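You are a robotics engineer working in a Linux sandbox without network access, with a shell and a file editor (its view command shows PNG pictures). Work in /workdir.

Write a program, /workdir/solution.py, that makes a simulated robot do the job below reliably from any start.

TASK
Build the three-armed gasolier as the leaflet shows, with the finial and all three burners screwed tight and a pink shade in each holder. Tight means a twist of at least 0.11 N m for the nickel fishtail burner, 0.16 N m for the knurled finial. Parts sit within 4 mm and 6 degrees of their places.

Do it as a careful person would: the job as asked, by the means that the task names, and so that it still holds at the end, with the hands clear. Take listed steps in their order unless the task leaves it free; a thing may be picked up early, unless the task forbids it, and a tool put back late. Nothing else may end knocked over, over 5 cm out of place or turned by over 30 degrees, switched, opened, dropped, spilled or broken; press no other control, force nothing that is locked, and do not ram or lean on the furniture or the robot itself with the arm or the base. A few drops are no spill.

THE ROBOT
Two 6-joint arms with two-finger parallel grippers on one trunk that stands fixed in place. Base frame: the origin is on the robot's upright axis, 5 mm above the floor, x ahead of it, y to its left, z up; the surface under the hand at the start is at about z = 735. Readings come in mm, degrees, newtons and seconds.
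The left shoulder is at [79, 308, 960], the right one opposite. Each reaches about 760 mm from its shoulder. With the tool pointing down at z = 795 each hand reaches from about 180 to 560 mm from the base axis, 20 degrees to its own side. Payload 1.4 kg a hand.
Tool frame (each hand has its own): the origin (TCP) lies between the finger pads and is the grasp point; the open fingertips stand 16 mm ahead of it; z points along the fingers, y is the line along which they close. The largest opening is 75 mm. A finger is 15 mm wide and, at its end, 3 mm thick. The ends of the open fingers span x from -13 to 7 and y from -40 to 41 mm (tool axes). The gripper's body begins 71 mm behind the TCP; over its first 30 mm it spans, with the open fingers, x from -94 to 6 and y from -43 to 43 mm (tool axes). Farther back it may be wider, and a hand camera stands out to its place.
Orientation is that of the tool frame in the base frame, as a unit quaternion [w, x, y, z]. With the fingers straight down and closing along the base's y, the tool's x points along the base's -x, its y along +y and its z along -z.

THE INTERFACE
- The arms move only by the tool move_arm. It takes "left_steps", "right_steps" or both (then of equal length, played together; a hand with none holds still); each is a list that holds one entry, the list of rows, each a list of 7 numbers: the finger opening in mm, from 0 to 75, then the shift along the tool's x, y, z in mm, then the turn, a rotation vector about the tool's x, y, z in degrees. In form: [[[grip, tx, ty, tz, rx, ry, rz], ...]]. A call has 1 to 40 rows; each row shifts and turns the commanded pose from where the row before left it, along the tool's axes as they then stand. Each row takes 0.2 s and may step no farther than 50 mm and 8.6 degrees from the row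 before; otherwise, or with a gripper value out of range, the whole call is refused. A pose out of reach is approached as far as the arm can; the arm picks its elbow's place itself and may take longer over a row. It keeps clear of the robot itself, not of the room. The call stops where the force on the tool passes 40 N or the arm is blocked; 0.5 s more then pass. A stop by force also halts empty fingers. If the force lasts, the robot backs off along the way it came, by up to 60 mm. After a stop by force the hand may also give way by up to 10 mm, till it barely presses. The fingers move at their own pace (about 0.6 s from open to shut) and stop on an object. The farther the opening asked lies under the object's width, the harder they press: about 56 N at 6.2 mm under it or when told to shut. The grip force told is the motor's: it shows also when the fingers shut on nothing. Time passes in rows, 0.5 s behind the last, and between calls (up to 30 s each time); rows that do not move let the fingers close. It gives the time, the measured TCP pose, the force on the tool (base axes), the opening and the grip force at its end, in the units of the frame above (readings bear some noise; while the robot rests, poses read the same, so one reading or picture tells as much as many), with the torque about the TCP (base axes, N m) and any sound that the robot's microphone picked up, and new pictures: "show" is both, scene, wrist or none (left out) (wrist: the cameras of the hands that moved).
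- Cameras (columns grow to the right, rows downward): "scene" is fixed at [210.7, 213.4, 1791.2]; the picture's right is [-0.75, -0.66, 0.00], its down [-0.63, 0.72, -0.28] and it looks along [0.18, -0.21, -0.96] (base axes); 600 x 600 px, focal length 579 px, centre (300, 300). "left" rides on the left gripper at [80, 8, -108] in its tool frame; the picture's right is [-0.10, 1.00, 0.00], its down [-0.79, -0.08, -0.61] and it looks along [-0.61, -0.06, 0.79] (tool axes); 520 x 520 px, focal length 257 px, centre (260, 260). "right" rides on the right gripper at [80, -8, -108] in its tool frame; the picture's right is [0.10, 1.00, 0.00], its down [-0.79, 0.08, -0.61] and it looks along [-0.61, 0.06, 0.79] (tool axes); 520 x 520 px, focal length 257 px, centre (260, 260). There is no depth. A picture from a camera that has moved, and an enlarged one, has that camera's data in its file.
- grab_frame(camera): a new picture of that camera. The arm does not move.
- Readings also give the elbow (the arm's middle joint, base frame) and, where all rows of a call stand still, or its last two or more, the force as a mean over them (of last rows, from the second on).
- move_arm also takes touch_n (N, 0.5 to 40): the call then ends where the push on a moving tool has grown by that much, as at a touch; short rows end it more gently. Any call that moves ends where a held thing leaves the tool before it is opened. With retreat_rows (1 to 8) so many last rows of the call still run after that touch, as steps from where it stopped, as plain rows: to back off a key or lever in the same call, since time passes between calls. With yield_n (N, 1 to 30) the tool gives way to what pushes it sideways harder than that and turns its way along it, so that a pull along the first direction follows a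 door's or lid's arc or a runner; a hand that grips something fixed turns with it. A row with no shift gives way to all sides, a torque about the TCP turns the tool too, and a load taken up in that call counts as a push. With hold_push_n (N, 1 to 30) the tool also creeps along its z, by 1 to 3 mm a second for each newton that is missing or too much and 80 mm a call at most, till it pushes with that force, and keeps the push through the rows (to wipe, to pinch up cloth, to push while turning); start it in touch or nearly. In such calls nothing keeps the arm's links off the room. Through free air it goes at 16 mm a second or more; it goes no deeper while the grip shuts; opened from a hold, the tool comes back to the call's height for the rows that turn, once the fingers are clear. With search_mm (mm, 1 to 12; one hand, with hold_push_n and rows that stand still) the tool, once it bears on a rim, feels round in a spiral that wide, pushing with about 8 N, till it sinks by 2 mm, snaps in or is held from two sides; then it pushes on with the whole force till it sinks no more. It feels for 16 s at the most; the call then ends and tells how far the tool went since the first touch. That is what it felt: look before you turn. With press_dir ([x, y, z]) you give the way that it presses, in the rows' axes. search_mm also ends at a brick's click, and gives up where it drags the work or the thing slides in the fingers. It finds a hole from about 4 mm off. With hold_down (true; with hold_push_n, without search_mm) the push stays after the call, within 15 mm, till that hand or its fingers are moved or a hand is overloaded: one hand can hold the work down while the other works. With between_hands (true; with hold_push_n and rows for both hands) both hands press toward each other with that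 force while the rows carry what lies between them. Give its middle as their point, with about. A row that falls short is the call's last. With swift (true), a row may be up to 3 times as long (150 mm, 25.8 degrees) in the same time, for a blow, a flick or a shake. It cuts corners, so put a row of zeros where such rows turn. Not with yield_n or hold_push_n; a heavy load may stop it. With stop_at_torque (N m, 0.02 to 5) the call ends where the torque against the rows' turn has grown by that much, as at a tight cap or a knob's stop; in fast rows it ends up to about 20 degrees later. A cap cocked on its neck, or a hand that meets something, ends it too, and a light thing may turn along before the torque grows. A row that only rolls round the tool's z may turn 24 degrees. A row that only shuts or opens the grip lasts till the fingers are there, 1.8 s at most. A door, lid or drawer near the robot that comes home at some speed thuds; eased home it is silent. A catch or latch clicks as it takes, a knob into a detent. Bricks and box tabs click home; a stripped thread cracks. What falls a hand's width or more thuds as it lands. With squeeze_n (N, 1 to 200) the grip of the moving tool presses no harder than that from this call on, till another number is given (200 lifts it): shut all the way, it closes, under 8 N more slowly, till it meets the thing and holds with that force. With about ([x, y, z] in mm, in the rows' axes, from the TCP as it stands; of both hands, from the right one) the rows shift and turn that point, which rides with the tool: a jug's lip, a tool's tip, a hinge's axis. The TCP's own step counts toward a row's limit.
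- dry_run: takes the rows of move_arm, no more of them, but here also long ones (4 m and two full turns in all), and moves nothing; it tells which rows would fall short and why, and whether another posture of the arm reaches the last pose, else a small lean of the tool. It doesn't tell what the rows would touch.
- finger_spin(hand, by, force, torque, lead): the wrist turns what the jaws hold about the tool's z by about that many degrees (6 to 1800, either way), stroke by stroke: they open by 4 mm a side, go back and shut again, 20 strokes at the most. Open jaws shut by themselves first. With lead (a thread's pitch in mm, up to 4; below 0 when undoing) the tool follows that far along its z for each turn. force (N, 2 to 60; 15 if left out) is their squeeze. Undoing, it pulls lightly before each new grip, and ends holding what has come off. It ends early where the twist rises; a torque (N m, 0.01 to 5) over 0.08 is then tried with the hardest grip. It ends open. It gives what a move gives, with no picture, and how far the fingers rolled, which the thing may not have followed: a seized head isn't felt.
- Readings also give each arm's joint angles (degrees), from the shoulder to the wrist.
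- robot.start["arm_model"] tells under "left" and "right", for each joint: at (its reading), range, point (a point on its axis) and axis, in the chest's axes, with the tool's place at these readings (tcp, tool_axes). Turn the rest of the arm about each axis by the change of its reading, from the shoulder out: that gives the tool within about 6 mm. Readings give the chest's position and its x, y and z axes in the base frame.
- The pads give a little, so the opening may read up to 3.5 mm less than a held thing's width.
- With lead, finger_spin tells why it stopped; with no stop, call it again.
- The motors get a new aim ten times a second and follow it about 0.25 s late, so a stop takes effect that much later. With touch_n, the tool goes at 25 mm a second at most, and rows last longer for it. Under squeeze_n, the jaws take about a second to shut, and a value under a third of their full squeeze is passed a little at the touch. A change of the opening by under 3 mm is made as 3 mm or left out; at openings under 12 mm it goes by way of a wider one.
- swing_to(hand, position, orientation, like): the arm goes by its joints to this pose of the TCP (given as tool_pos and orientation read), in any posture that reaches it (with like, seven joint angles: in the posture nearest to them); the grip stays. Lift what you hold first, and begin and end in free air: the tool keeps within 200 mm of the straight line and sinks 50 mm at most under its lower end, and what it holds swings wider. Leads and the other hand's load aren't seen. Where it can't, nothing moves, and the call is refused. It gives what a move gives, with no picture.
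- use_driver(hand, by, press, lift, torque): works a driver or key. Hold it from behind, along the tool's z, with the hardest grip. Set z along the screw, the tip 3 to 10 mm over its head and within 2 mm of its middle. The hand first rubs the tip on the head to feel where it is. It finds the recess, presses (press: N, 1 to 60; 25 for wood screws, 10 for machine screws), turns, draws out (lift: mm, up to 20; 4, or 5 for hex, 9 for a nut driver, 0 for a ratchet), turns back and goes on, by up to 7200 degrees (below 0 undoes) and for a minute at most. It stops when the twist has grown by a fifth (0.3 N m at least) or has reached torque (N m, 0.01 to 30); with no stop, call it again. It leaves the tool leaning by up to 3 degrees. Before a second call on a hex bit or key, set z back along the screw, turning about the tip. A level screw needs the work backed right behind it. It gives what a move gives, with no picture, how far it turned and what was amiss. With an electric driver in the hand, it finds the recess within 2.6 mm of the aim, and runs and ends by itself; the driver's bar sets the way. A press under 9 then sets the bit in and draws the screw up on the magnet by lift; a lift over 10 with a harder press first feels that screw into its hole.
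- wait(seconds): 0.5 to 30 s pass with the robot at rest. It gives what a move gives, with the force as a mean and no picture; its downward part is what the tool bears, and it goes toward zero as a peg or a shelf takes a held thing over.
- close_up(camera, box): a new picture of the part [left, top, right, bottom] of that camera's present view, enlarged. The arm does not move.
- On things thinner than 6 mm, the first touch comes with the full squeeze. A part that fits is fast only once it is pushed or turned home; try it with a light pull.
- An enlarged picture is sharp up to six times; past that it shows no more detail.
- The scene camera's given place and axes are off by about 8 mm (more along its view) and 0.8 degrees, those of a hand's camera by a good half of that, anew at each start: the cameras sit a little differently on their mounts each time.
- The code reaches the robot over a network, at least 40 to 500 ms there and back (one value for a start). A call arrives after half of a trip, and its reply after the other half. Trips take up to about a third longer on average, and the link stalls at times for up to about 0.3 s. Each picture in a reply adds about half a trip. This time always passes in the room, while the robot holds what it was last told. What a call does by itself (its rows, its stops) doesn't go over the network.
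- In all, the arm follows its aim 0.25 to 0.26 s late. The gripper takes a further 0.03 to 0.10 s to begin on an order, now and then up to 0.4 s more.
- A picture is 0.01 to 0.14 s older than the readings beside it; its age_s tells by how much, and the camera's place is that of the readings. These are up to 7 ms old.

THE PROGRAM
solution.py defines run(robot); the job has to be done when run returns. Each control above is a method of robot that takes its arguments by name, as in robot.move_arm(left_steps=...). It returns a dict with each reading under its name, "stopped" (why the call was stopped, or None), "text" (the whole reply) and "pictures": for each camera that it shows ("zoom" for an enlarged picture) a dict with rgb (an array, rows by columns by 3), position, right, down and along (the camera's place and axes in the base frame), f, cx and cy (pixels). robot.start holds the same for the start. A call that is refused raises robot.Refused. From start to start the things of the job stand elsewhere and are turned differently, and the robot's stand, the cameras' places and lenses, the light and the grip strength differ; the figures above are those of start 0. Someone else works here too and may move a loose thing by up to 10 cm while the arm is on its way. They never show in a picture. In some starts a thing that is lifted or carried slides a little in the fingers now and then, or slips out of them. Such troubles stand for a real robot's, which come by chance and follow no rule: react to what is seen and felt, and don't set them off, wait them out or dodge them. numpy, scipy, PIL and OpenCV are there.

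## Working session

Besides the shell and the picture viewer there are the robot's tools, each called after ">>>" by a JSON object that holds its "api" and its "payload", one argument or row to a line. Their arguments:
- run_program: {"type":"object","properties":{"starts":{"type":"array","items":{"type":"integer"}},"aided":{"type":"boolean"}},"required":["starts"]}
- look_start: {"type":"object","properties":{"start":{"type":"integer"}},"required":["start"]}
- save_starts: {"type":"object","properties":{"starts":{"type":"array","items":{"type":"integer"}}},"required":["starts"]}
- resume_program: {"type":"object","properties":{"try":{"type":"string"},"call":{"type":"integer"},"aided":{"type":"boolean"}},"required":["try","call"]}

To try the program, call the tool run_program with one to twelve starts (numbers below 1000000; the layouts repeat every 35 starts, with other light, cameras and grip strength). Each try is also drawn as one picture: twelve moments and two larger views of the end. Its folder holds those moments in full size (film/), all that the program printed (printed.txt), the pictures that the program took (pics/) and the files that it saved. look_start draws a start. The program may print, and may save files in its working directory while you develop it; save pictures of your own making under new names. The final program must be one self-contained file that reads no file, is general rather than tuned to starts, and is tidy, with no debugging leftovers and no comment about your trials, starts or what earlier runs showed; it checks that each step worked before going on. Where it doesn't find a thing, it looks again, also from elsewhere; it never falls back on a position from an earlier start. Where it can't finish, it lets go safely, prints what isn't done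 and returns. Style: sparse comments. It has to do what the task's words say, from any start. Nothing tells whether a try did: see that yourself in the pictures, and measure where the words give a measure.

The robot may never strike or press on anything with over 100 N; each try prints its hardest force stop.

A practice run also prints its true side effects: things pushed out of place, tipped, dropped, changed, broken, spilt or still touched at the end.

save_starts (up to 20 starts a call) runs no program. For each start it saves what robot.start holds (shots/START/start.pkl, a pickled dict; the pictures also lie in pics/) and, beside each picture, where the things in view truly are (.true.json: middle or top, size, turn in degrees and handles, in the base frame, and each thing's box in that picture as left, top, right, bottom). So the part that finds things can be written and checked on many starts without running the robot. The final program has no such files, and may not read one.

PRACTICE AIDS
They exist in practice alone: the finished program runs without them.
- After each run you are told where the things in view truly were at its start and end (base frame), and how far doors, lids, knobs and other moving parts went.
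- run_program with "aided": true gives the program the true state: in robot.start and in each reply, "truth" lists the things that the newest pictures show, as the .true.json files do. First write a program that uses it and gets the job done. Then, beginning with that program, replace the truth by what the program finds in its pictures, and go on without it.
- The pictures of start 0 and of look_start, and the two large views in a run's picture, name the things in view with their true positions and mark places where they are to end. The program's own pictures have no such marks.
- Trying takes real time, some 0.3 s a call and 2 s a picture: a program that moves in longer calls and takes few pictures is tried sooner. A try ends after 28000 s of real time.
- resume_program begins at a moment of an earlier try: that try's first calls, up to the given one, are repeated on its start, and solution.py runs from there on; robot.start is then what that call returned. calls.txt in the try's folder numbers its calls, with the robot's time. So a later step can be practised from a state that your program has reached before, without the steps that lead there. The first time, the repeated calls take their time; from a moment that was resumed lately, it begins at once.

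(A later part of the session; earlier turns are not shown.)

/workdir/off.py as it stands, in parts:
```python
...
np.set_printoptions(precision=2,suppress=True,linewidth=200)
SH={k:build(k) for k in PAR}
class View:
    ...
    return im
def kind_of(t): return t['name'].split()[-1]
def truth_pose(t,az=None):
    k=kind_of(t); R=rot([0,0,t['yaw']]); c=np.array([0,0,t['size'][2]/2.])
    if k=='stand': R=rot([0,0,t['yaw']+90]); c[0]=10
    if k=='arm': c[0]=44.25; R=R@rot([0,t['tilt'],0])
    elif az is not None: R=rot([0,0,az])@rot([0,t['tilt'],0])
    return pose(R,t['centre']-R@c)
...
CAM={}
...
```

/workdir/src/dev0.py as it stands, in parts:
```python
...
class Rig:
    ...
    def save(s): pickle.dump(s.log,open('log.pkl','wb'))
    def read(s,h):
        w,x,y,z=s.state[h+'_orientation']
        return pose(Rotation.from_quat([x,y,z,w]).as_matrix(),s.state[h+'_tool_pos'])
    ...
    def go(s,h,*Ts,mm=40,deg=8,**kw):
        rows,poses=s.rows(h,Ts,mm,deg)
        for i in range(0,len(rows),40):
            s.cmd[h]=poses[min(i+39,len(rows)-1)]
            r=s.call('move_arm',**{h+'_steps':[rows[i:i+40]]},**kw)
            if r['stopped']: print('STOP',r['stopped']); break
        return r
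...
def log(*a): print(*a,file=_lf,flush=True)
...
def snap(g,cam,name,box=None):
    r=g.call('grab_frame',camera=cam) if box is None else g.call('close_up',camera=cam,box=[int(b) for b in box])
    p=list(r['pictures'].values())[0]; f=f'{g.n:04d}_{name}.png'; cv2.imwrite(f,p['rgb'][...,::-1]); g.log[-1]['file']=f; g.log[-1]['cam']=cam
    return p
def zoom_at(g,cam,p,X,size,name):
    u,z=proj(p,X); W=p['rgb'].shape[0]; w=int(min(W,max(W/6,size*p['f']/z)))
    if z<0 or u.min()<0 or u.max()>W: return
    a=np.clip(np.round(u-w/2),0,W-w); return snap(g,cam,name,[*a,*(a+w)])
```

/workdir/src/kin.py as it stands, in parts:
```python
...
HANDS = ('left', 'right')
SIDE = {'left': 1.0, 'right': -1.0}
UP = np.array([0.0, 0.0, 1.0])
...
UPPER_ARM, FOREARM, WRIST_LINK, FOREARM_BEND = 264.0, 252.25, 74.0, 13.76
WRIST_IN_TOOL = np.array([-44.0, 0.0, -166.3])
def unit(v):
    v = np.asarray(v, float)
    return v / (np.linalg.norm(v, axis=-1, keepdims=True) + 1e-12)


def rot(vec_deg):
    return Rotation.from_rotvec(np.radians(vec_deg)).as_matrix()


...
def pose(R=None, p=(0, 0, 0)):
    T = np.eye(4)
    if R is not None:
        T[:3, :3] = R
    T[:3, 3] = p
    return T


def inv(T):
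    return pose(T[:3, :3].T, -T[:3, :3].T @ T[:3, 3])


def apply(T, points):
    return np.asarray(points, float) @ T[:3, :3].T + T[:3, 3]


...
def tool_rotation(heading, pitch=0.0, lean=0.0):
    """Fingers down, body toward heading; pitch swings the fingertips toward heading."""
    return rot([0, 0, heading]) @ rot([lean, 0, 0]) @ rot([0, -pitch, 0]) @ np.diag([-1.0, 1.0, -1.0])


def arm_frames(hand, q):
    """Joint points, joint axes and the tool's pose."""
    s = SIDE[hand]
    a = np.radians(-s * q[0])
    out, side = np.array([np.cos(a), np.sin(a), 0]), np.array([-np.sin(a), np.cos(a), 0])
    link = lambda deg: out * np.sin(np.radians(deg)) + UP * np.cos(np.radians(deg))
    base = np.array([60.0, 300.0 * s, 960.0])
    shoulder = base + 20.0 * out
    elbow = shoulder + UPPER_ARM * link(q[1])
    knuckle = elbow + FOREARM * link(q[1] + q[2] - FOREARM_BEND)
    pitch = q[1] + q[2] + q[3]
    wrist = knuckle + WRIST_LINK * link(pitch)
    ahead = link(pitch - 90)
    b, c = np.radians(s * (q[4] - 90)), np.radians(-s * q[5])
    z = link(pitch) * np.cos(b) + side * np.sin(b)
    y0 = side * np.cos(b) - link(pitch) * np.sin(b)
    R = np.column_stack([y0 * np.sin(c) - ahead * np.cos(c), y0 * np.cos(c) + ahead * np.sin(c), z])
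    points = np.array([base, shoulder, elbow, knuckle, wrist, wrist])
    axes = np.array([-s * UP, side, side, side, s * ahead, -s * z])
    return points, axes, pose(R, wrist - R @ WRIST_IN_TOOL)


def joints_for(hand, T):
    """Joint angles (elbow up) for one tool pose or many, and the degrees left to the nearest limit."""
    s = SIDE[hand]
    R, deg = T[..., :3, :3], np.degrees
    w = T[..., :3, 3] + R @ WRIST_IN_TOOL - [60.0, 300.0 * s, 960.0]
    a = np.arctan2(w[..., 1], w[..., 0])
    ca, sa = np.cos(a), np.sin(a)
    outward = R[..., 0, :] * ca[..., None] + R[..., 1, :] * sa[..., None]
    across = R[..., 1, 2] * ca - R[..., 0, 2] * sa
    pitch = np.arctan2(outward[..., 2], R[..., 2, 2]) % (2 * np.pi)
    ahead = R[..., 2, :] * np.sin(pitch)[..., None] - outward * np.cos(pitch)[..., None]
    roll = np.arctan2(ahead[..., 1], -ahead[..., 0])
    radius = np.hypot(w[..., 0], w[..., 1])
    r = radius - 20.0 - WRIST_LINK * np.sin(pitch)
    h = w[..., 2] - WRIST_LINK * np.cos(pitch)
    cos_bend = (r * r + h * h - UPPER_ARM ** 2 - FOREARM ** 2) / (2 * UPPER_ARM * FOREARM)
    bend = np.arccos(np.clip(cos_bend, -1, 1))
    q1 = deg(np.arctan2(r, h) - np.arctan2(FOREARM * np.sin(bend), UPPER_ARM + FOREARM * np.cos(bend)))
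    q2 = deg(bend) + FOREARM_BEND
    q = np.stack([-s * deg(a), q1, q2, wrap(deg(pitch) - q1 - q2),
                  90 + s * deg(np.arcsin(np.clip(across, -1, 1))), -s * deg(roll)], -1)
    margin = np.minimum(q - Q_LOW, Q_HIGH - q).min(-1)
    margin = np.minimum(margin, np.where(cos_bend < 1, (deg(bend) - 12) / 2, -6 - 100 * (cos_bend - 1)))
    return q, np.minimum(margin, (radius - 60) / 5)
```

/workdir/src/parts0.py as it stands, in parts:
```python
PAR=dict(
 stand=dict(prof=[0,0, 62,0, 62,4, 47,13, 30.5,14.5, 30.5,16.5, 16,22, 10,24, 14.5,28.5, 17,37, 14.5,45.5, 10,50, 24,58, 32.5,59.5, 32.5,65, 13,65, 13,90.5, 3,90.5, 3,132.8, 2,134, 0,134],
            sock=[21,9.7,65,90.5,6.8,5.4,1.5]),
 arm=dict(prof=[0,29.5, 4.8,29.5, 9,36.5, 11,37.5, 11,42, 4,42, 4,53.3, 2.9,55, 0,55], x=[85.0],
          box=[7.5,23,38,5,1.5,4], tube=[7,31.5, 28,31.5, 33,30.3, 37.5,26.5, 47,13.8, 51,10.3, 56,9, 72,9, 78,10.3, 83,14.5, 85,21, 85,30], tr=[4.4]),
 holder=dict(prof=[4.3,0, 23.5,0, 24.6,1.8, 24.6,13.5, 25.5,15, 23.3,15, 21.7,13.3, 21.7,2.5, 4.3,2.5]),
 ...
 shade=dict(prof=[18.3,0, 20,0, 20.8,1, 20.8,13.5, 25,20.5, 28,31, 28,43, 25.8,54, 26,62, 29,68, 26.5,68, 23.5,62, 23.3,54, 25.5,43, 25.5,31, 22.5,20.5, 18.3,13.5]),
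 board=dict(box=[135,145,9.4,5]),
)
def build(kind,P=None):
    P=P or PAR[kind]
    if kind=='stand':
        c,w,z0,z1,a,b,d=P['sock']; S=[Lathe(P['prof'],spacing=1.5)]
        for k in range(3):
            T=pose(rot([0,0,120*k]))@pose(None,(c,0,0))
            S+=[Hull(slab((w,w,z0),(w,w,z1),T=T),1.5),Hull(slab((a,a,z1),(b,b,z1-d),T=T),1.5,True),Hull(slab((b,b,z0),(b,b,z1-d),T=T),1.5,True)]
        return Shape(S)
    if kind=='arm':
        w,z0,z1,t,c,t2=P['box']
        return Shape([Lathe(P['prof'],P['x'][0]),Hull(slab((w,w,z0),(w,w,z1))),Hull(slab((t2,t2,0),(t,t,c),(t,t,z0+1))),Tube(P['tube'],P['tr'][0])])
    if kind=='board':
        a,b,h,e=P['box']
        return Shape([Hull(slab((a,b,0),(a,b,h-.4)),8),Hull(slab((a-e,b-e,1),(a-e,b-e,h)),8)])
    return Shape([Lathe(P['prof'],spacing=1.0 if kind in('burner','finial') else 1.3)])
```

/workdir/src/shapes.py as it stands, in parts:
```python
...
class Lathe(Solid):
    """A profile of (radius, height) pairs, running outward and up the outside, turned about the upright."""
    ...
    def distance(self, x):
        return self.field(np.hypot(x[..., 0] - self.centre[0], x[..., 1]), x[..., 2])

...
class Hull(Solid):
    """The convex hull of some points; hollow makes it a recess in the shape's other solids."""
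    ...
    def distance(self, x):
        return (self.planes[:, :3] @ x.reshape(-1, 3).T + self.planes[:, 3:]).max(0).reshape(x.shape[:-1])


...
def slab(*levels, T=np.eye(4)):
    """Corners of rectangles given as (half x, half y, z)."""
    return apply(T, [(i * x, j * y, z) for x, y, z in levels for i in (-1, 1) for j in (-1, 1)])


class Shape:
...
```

View /workdir/tmp/m.png

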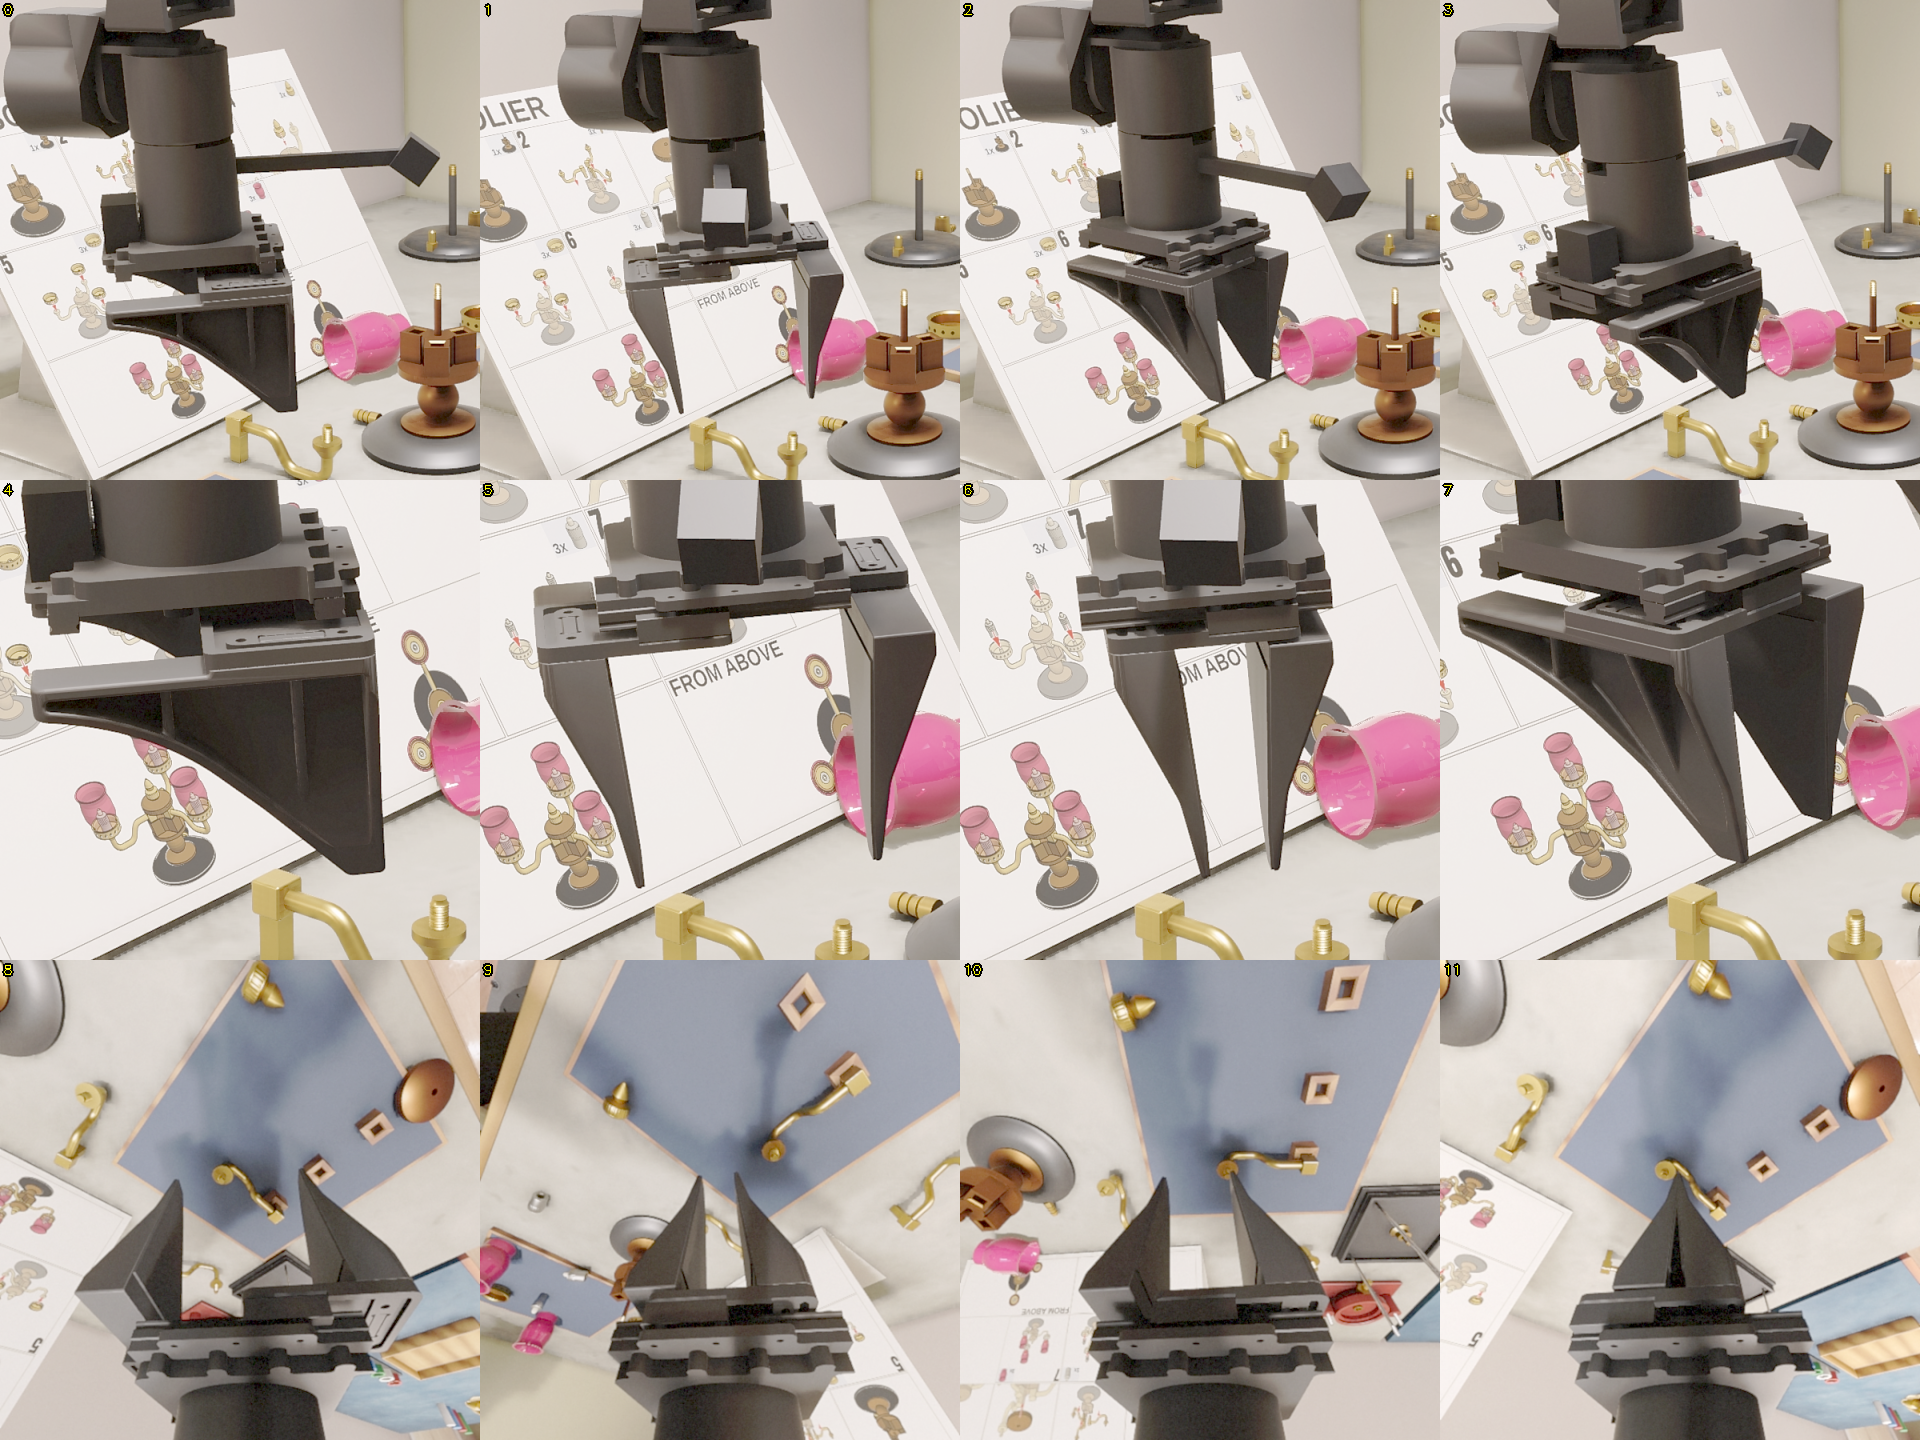

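```bash
cd /workdir; cat > tmp/t6.py <<'EOF'
exec(open('off.py').read())
def tri(obs):
    A=0;b=0
    for s,u in obs:
        p=pickle.load(open(f'shots/{s}/start.pkl','rb'))['pictures']['scene']; v=View(p,p['rgb']); d=unit(v.T[:3,:3]@np.r_[(np.array(u)-v.c)/v.f,1]); P=np.eye(3)-np.outer(d,d); A=A+P;b=b+P@v.T[:3,3]
    return np.linalg.solve(A,b)
def onz(s,u,z):
    p=pickle.load(open(f'shots/{s}/start.pkl','rb'))['pictures']['scene']; v=View(p,p['rgb']); d=v.T[:3,:3]@np.r_[(np.array(u)-v.c)/v.f,1]; return v.T[:3,3]+d*(z-v.T[2,3])/d[2]
a=tri([(1,(312,388)),(2,(340,376)),(3,(341,371)),(4,(316,438)),(34,(449,369)),(7,(364,359))]);print(a)
print(tri([(1,(313,436)),(2,(341,420)),(4,(317,496)),(34,(449,405))]))
print(onz(0,(510,463),a[2]),onz(0,(470,270),a[2]),onz(0,(290,520),a[2]))
EOF
python3 tmp/t6.py
python3 - <<'EOF'
import re
s=open('/workdir/src/kin.py').read()
a=s.index('def arm_frames'); b=s.index('def joints_for')
s=s[:a]+'''def arm_frames(hand, q):
    """Joint points, joint axes and the tool's pose, for one set of joint angles or many."""
    s = SIDE[hand]
    q = np.moveaxis(np.radians(q), -1, 0)[..., None]
    out = np.cos(q[0]) * [1, 0, 0] - s * np.sin(q[0]) * [0, 1, 0]
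    side = out[..., [1, 0, 2]] * [-1, 1, 0]
    link = lambda angle: out * np.sin(angle) + UP * np.cos(angle)
    base = [60.0, 300.0 * s, 960.0] + 0 * out
    shoulder = base + 20.0 * out
    elbow = shoulder + UPPER_ARM * link(q[1])
    knuckle = elbow + FOREARM * link(q[1] + q[2] - np.radians(FOREARM_BEND))
    down, ahead = link(q[1] + q[2] + q[3]), link(q[1] + q[2] + q[3] - np.pi / 2)
    wrist = knuckle + WRIST_LINK * down
    b, c = s * (q[4] - np.pi / 2), -s * q[5]
    z, y = down * np.cos(b) + side * np.sin(b), side * np.cos(b) - down * np.sin(b)
    T = np.zeros(out.shape[:-1] + (4, 4))
    T[..., :3, :3] = np.stack([y * np.sin(c) - ahead * np.cos(c), y * np.cos(c) + ahead * np.sin(c), z], -1)
    T[..., :3, 3], T[..., 3, 3] = wrist - T[..., :3, :3] @ WRIST_IN_TOOL, 1.0
    points = np.stack([base, shoulder, elbow, knuckle, wrist, wrist], -2)
    return points, np.stack([0 * out - s * UP, side, side, side, s * ahead, -s * z], -2), T


'''+s[b:]
s=s.replace("return np.asarray(points, float) @ T[:3, :3].T + T[:3, 3]","""points = np.asarray(points, float)
    if T.ndim == 2:
        return points @ T[:3, :3].T + T[:3, 3]
    return points @ T[:, :3, :3].transpose(0, 2, 1) + T[:, None, :3, 3]""")
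open('/workdir/src/kin.py','w').write(s)
s=open('/workdir/src/shapes.py').read()
s+='''
    def skin(self, spacing):
        """Points spread over the surface."""
        axes = [np.arange(a - 1, b + 2, 2.0) for a, b in zip(self.low, self.high)]
        x = np.stack(np.meshgrid(*axes), -1).reshape(-1, 3)
        x = np.vstack([self.corners] + [s.creases[:, :3] for s in self.solids] + [x])
        x = x[np.abs(self.distance(x) + 0.6) < 1.05]
        return x[np.unique(np.round(x / spacing), axis=0, return_index=True)[1]]
'''
open('/workdir/src/shapes.py','w').write(s)
s=open('/workdir/src/parts0.py').read()
s=s.replace(" board=dict(box=[135,145,9.4,5]),",""" board=dict(box=[145,135,9.4,5]),
 rack=dict(box=[145,135,9.4,5],sock=[-20,70,52,12,27,8.5,5.5,2.5]),
 leaflet=dict(box=[210,186,265,193,150]),
 finger=dict(l0=[16,-4.5,6.5,0,2.5],l1=[-12,-34,6.3,0.5,7],l2=[-42,-72,6,1.2,21],l3=[-52,-94,6,1.4,21]),""")
s=s.replace("    if kind=='board':","""    if kind=='rack':
        x,dx,y,w,h,a,b,d=P['sock']; S=build('board',P).solids
        for k in (-1,0,1):
            T=pose(None,(x+k*dx,y,0)); S+=[Hull(slab((w,w,P['box'][2]),(w,w,h),T=T),2),Hull(slab((a,a,h),(b,b,h-d),T=T),2,True),Hull(slab((b,b,10),(b,b,h-d),T=T),2,True)]
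        return Shape(S)
    if kind=='leaflet':
        w,d,h,e,w2=P['box']
        return Shape([Hull([(x+t,s*w,z) for s in(-1,1) for x,z in((0,0),(d,h)) for t in (0,1.5)],8),Hull([(x,s*w2,z) for s in(-1,1) for x,z in((3,0),(e,0),(d*.6+3,h*.6))],1000)])
    if kind.startswith('finger'):
        s=-1 if kind=='finger-' else 1
        L=[[(x,s*y,P[k][0]) for x in P[k][1:3] for y in P[k][3:5]] for k in('l0','l1','l2','l3')]
        return Shape([Hull(L[0]+L[1]),Hull(L[1]+L[2]),Hull(L[2]+L[3]+[(-94,s*y,-40) for y in(1.3,20)]+[(-50,s*y,-25) for y in (1,12)],3)])
    if kind=='board':""")
s=s.replace("P=P or PAR[kind]","P=P or PAR[kind.rstrip('-')]")
s+='''def body_shape(C):
    return Shape([Hull(slab((50,43,-56),(50,43,-75),T=pose(None,(-44,0,0))),4),Lathe([0,-195,29,-195,29,-75,0,-75],-44,4),
      Hull(slab((10,12,-75),(10,12,-101),T=pose(None,(-84,0,0))),4),Hull(slab((11,11,-22),(11,11,-1),T=C),4),
      Hull([(x,y*(x+44)/130+a,-116+b) for x in(-16,80) for y in [C[1,3]] for a in(-4,4) for b in(-4,4)],4)])
'''
open('/workdir/src/parts0.py','w').write(s)
s=open('/workdir/off.py').read()
s=s.replace("def kind_of(t): return t['name'].split()[-1]","def kind_of(t): return 'rack' if 'arm parts' in t['name'] else t['name'].split()[-1]")
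s=s.replace("    if k=='arm': c[0]=44.25; R=R@rot([0,t['tilt'],0])\n    elif az is not None: R=rot([0,0,az])@rot([0,t['tilt'],0])","""    if k in('board','rack','leaflet'): R=rot([0,0,t['yaw']+90]); c[0]=96.5*(k=='leaflet')
    elif k=='arm':
        c[0]=44.25; Q=rot(rot([0,0,az or 0])@[0,t['tilt'],0]); R=rot([0,0,t['yaw']-np.degrees(np.arctan2(Q[1,0],Q[0,0]))])@Q
    elif az is not None and k!='stand': R=rot([0,0,az])@rot([0,t['tilt'],0])""")
s=s.replace("SH={k:build(k) for k in PAR}","SH={k:build(k) for k in list(PAR)+['finger-']}\nfor k in SH: SH[k].kind=k")
open('/workdir/off.py','w').write(s)
EOF
cat > src/e4.py <<'EOF'
def run(robot):
    g=Rig(robot); rng=np.random.default_rng(int(abs(robot.start['pictures']['scene']['position'][0]*10)))
    tr={}
    def note():
        for t in g.state['truth']: tr[t['name'],tuple(np.round(np.array(t['centre'])/10))]=t
    note()
    for c in HANDS: snap(g,c,c); note()
    for c in HANDS:
        for b in ([0,0,260,260],[260,0,520,260]): snap(g,c,c,b); note()
    bs=[t for t in tr.values() if 'board' in t['name']]; b=bs[0]
    B=pose(rot([0,0,b['yaw']+90]),[*b['centre'][:2],b['foot_top_z'][0]])@pose(None,(0,-570*('arm' in b['name']),0)); Bi=inv(B); z0=B[2,3]
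    parts=[t for t in tr.values() if 'board' not in t['name'] and 'leaf' not in t['name']]
    fing=[build('finger').skin(14),build('finger-').skin(14)]; body={h:body_shape(CAM[h]).skin(25) for h in HANDS}
    def cloud(h,Q):
        P,A,T=arm_frames(h,Q); pts=np.vstack([fing[0]+[0,37,0],fing[1]-[0,37,0],fing[0],body[h]])
        L=[P[:,2]*(1-a)+P[:,3]*a for a in np.linspace(0,1,7)]+[P[:,1]*(1-a)+P[:,2]*a for a in (.4,.7)]+[P[:,4]+SIDE[h]*A[:,4]*65]
        return np.concatenate([apply(T,pts),np.stack(L,1)],1),np.r_[np.zeros(len(pts)),np.full(len(L),48)]
    def box(X,lo,hi): return np.linalg.norm(np.maximum(np.maximum(np.array(lo)-X,X-hi),0),axis=-1)
    from scipy.spatial import cKDTree
    def clear(h,Q):
        X,r=cloud(h,Q); Y=apply(Bi,X); d=np.minimum(Y[...,2]-25,Y[...,1]+367)
        d=np.minimum(d,box(Y,(90,700,0),(420,900,220))); d=np.minimum(d,box(Y,(300,-330,0),(480,-130,150)))
        d=np.minimum(d,np.max([(175-Y[...,0])*.82+Y[...,2]*.57,abs(Y[...,1]-285)-235,Y[...,2]-268],0))
        for t in parts:
            c=t['centre']; d=np.minimum(d,np.hypot(np.maximum(np.hypot(X[...,0]-c[0],X[...,1]-c[1])-min(55,max(t['size'])*.6),0),np.maximum(X[...,2]-t['foot_top_z'][1],0)))
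        d=np.minimum(d,box(X,(-200,-450,800),(125,450,895))); d=np.minimum(d,np.hypot(X[...,0],X[...,1])-40)
        o='left' if h=='right' else 'right'; O,ro=cloud(o,g.q(o)[None])
        d=np.minimum(d,cKDTree(O[0][ro==0]).query(X,distance_upper_bound=200)[0]-15); d=np.minimum(d,cKDTree(O[0][ro>0]).query(X,distance_upper_bound=200)[0]-55)
        own=np.where(r==0,np.hypot(X[...,0]-60,X[...,1]-300*SIDE[h])-90,999)
        return np.minimum(d-r,own).min()
    sp=robot.start['pictures']['scene']
    def scene_pics():
        snap(g,'scene','scene')
        for k in range(2): zoom_at(g,'scene',sp,np.array(parts[rng.integers(len(parts))]['centre'])+rng.normal(size=3)*30,rng.uniform(180,450),'scene')
    kinds=sorted({t['name'] for t in parts}); n=0; tries=0
    while n<NVIEW and tries<60000:
        tries+=1; h=HANDS[(n//2)%2] if tries%3000<2500 else HANDS[rng.integers(2)]
        k=kinds[rng.integers(len(kinds))]; c=[t for t in parts if t['name']==k]; t=c[rng.integers(len(c))]; c=np.array(t['centre'])
        if c[1]*SIDE[h]<-230: continue
        hd=np.degrees(np.arctan2(c[1]-300*SIDE[h],c[0]-60))
        R=rot([0,0,hd])@rot([0,-rng.uniform(0,25),0])@tool_rotation(rng.uniform(-110,110),rng.uniform(-40,40),rng.normal()*8)
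        dist=rng.uniform(*[(170,230),(200,300),(280,430)][n%3]); ray=unit([rng.uniform(-.4,.4),rng.uniform(-.7,-.05),1])
        T=pose(R,c-R@apply(CAM[h],ray*dist)); q,m=joints_for(h,T)
        if m<4: continue
        if clear(h,q[None])<22: continue
        q0=joints_for(h,g.cmd[h])[0]; Q=np.linspace(q0,q,int(abs(q-q0).max()/5)+2)
        if clear(h,Q[1:])<min(22,clear(h,Q[:1])-1): continue
        g.grip[h]=float(rng.choice([75,75,60,50,35,20,10,0])); Ts=list(arm_frames(h,Q[1:])[2])
        r=g.go(h,*Ts,Ts[-1],Ts[-1],mm=48,deg=8.4)
        if r['stopped']: g.cmd[h]=g.read(h)
        n+=1; p=snap(g,h,h); note()
        zoom_at(g,h,p,c,max(t['size'])*1.2+50,h)
        w=int(rng.uniform(200,330)); a=rng.integers(0,520-w); b=rng.integers(0,340-w); snap(g,h,h,[a,b,a+w,b+w])
        if n%8==0: scene_pics()
    log(n,tries)
    g.save()
NVIEW=48
EOF
cat src/kin.py src/shapes.py src/parts0.py src/dev0.py src/e4.py > solution.py
```

```text
[157.75 434.12 857.84]
[147.45 445.7  807.71]
[-31.37  -5.92 857.84] [ 204.77 -219.42  857.84] [169.86 281.57 857.84]
```

>>> {"api": "run_program", "payload": {
  "starts": [35,38,40,45],
  "aided": true
}}

```text
start 35: the program ran to its end; ended at 247 s after 217 calls; force stops 0; side effects: none; picture: runs/008_start35/film.png
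truly, at the start (base frame, mm): gasolier stand middle [506.0, 28.0, 798.0], turned -92.0 degrees; scroll arm middle [402.0, 94.0, 756.0], turned 80.0 degrees; pierced glass holder middle [277.0, -170.0, 748.0], turned -116.0 degrees; pink tulip shade middle [356.0, -33.0, 765.0], turned -58.0 degrees; scroll arm middle [417.0, 322.0, 766.0], turned -94.0 degrees; pierced glass holder middle [433.0, -151.0, 748.0], turned 115.0 degrees; pink tulip shade middle [620.0, -269.0, 760.0], turned 89.0 degrees; scroll arm middle [487.0, 318.0, 766.0], turned -94.0 degrees; pierced glass holder middle [300.0, -444.0, 738.0], turned -166.0 degrees; pink tulip shade middle [522.0, -142.0, 774.0], turned 114.0 degrees; bronze hub cover middle [540.0, 227.0, 747.0], turned -167.0 degrees; nickel fishtail burner middle [292.0, 117.0, 740.0], turned 145.0 degrees; nickel fishtail burner middle [388.0, -251.0, 759.0], turned -94.0 degrees; nickel fishtail burner middle [473.0, -54.0, 741.0], turned 167.0 degrees; knurled finial middle [589.0, 120.0, 743.0], turned -179.0 degrees; gasolier glass parts board middle [403.0, -252.0, 736.0], turned -94.0 degrees
truly, at the end (base frame, mm): gasolier stand middle [506.0, 28.0, 798.0], turned -92.0 degrees; scroll arm middle [402.0, 94.0, 756.0], turned 80.0 degrees; pink tulip shade middle [356.0, -33.0, 765.0], turned -58.0 degrees; scroll arm middle [417.0, 322.0, 766.0], turned -94.0 degrees; pierced glass holder middle [433.0, -151.0, 748.0], turned 115.0 degrees; pink tulip shade middle [620.0, -269.0, 760.0], turned 89.0 degrees; scroll arm middle [487.0, 318.0, 766.0], turned -94.0 degrees; pierced glass holder middle [300.0, -444.0, 738.0], turned -166.0 degrees; pink tulip shade middle [522.0, -142.0, 774.0], turned 114.0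 degrees; bronze hub cover middle [540.0, 227.0, 747.0], turned -167.0 degrees; nickel fishtail burner middle [330.0, 60.0, 741.0], turned 74.0 degrees; nickel fishtail burner middle [388.0, -251.0, 759.0], turned -94.0 degrees; nickel fishtail burner middle [473.0, -54.0, 741.0], turned 167.0 degrees; knurled finial middle [589.0, 120.0, 743.0], turned -179.0 degrees; gasolier arm parts board middle [442.0, 316.0, 745.0], turned -94.0 degrees; gasolier glass parts board middle [403.0, -252.0, 736.0], turned -94.0 degrees

start 38: the program ran to its end; ended at 228 s after 217 calls; force stops 0; side effects: none; picture: runs/008_start38/film.png
truly, at the start (base frame, mm): gasolier stand middle [387.0, 227.0, 799.0], turned -93.0 degrees; scroll arm middle [509.0, 568.0, 757.0], turned 100.0 degrees; pierced glass holder middle [203.0, 265.0, 739.0], turned 92.0 degrees; pink tulip shade middle [384.0, 98.0, 766.0], turned 170.0 degrees; scroll arm middle [277.0, 343.0, 757.0], turned -175.0 degrees; pierced glass holder middle [253.0, 62.0, 747.0], turned -29.0 degrees; pink tulip shade middle [492.0, 23.0, 775.0], turned 39.0 degrees; scroll arm middle [354.0, 497.0, 767.0], turned -85.0 degrees; pierced glass holder middle [296.0, -228.0, 745.0], turned 92.0 degrees; pink tulip shade middle [247.0, -96.0, 775.0], turned 42.0 degrees; bronze hub cover middle [318.0, 615.0, 748.0], turned 6.0 degrees; nickel fishtail burner middle [288.0, -23.0, 751.0], turned 142.0 degrees; nickel fishtail burner middle [360.0, -69.0, 760.0], turned -84.0 degrees; nickel fishtail burner middle [358.0, -245.0, 741.0], turned -157.0 degrees; knurled finial middle [145.0, 451.0, 741.0], turned 48.0 degrees; gasolier arm parts board middle [310.0, 489.0, 746.0], turned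 -85.0 degrees
truly, at the end (base frame, mm): gasolier stand middle [387.0, 227.0, 799.0], turned -93.0 degrees; scroll arm middle [509.0, 568.0, 757.0], turned 100.0 degrees; pierced glass holder middle [203.0, 265.0, 739.0], turned 92.0 degrees; pink tulip shade middle [384.0, 98.0, 766.0], turned 170.0 degrees; scroll arm middle [277.0, 343.0, 757.0], turned -175.0 degrees; pierced glass holder middle [253.0, 62.0, 747.0], turned -29.0 degrees; pink tulip shade middle [492.0, 23.0, 775.0], turned 39.0 degrees; scroll arm middle [354.0, 497.0, 767.0], turned -85.0 degrees; pierced glass holder middle [296.0, -228.0, 745.0], turned 92.0 degrees; pink tulip shade middle [247.0, -96.0, 775.0], turned 42.0 degrees; bronze hub cover middle [318.0, 615.0, 748.0], turned 6.0 degrees; nickel fishtail burner middle [288.0, -23.0, 751.0], turned 142.0 degrees; nickel fishtail burner middle [360.0, -69.0, 760.0], turned -84.0 degrees; knurled finial middle [145.0, 451.0, 741.0], turned 48.0 degrees; gasolier arm parts board middle [310.0, 489.0, 746.0], turned -85.0 degrees; lantern plinth middle [467.0, 729.0, 800.0], turned -85.0 degrees

start 40: the program ran to its end; ended at 218 s after 216 calls; force stops 0; side effects: none; picture: runs/008_start40/film.png
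truly, at the start (base frame, mm): gasolier stand middle [535.0, 193.0, 799.0], turned -84.0 degrees; scroll arm middle [439.0, 580.0, 763.0], turned -80.0 degrees; pierced glass holder middle [369.0, -8.0, 749.0], turned 97.0 degrees; pink tulip shade middle [665.0, 129.0, 760.0], turned 4.0 degrees; scroll arm middle [357.0, 205.0, 757.0], turned -65.0 degrees; pierced glass holder middle [387.0, -74.0, 749.0], turned -85.0 degrees; pink tulip shade middle [389.0, -168.0, 775.0], turned -84.0 degrees; scroll arm middle [522.0, 355.0, 763.0], turned 31.0 degrees; pierced glass holder middle [454.0, 62.0, 739.0], turned -61.0 degrees; pink tulip shade middle [493.0, -217.0, 775.0], turned -45.0 degrees; bronze hub cover middle [410.0, 394.0, 748.0], turned 171.0 degrees; nickel fishtail burner middle [329.0, -241.0, 741.0], turned 14.0 degrees; nickel fishtail burner middle [490.0, -101.0, 760.0], turned -82.0 degrees; nickel fishtail burner middle [375.0, 95.0, 741.0], turned -95.0 degrees; knurled finial middle [269.0, 399.0, 741.0], turned -55.0 degrees; gasolier glass parts board middle [505.0, -99.0, 737.0], turned -82.0 degrees
truly, at the end (base frame, mm): gasolier stand middle [535.0, 193.0, 799.0], turned -84.0 degrees; scroll arm middle [439.0, 580.0, 763.0], turned -80.0 degrees; pierced glass holder middle [369.0, -8.0, 749.0], turned 97.0 degrees; pink tulip shade middle [665.0, 129.0, 760.0], turned 4.0 degrees; scroll arm middle [357.0, 205.0, 757.0], turned -65.0 degrees; pierced glass holder middle [387.0, -74.0, 749.0], turned -85.0 degrees; pink tulip shade middle [389.0, -168.0, 775.0], turned -84.0 degrees; scroll arm middle [522.0, 355.0, 763.0], turned 31.0 degrees; pierced glass holder middle [454.0, 62.0, 739.0], turned -61.0 degrees; pink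 tulip shade middle [493.0, -217.0, 775.0], turned -45.0 degrees; bronze hub cover middle [410.0, 394.0, 748.0], turned 171.0 degrees; nickel fishtail burner middle [329.0, -241.0, 741.0], turned 14.0 degrees; nickel fishtail burner middle [490.0, -101.0, 760.0], turned -82.0 degrees; nickel fishtail burner middle [375.0, 95.0, 741.0], turned -95.0 degrees; knurled finial middle [269.0, 399.0, 741.0], turned -55.0 degrees; gasolier arm parts board middle [458.0, 473.0, 746.0], turned -83.0 degrees

start 45: the program ran to its end; ended at 254 s after 217 calls; force stops 0; side effects: none; picture: runs/008_start45/film.png
truly, at the start (base frame, mm): gasolier stand middle [576.0, 58.0, 812.0], turned -88.0 degrees; scroll arm middle [353.0, 358.0, 770.0], turned 77.0 degrees; pierced glass holder middle [351.0, -58.0, 752.0], turned -56.0 degrees; pink tulip shade middle [719.0, -259.0, 779.0], turned -102.0 degrees; scroll arm middle [402.0, 195.0, 760.0], turned 169.0 degrees; pierced glass holder middle [363.0, 59.0, 752.0], turned -139.0 degrees; pink tulip shade middle [494.0, -464.0, 773.0], turned -179.0 degrees; scroll arm middle [625.0, 205.0, 776.0], turned 119.0 degrees; pierced glass holder middle [323.0, -431.0, 752.0], turned -173.0 degrees; pink tulip shade middle [359.0, -226.0, 788.0], turned 117.0 degrees; bronze hub cover middle [766.0, 320.0, 752.0], turned 11.0 degrees; nickel fishtail burner middle [573.0, -353.0, 764.0], turned -19.0 degrees; nickel fishtail burner middle [459.0, -241.0, 773.0], turned -94.0 degrees; nickel fishtail burner middle [488.0, -55.0, 754.0], turned 166.0 degrees; knurled finial middle [347.0, 262.0, 757.0], turned 138.0 degrees; gasolier glass parts board middle [474.0, -242.0, 749.0], turned -94.0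 degrees
truly, at the end (base frame, mm): gasolier stand middle [576.0, 58.0, 812.0], turned -88.0 degrees; scroll arm middle [353.0, 358.0, 770.0], turned 77.0 degrees; pierced glass holder middle [351.0, -58.0, 752.0], turned -56.0 degrees; pink tulip shade middle [719.0, -259.0, 779.0], turned -102.0 degrees; scroll arm middle [402.0, 195.0, 760.0], turned 169.0 degrees; pierced glass holder middle [363.0, 59.0, 752.0], turned -139.0 degrees; scroll arm middle [625.0, 205.0, 776.0], turned 119.0 degrees; pierced glass holder middle [323.0, -431.0, 752.0], turned -173.0 degrees; pink tulip shade middle [359.0, -226.0, 788.0], turned 117.0 degrees; bronze hub cover middle [766.0, 320.0, 752.0], turned 11.0 degrees; nickel fishtail burner middle [573.0, -353.0, 764.0], turned -19.0 degrees; nickel fishtail burner middle [459.0, -241.0, 773.0], turned -94.0 degrees; nickel fishtail burner middle [488.0, -55.0, 754.0], turned 166.0 degrees; knurled finial middle [347.0, 262.0, 757.0], turned 138.0 degrees; gasolier glass parts board middle [474.0, -242.0, 749.0], turned -94.0 degrees; gasolier arm parts board middle [511.0, 327.0, 758.0], turned -94.0 degrees
```

```bash
cd /workdir; cat runs/008*/log.txt; du -sh runs/008*
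```

```text
48 335
48 431
48 239
48 505
120M	runs/008_start35
120M	runs/008_start38
122M	runs/008_start40
140M	runs/008_start45
```

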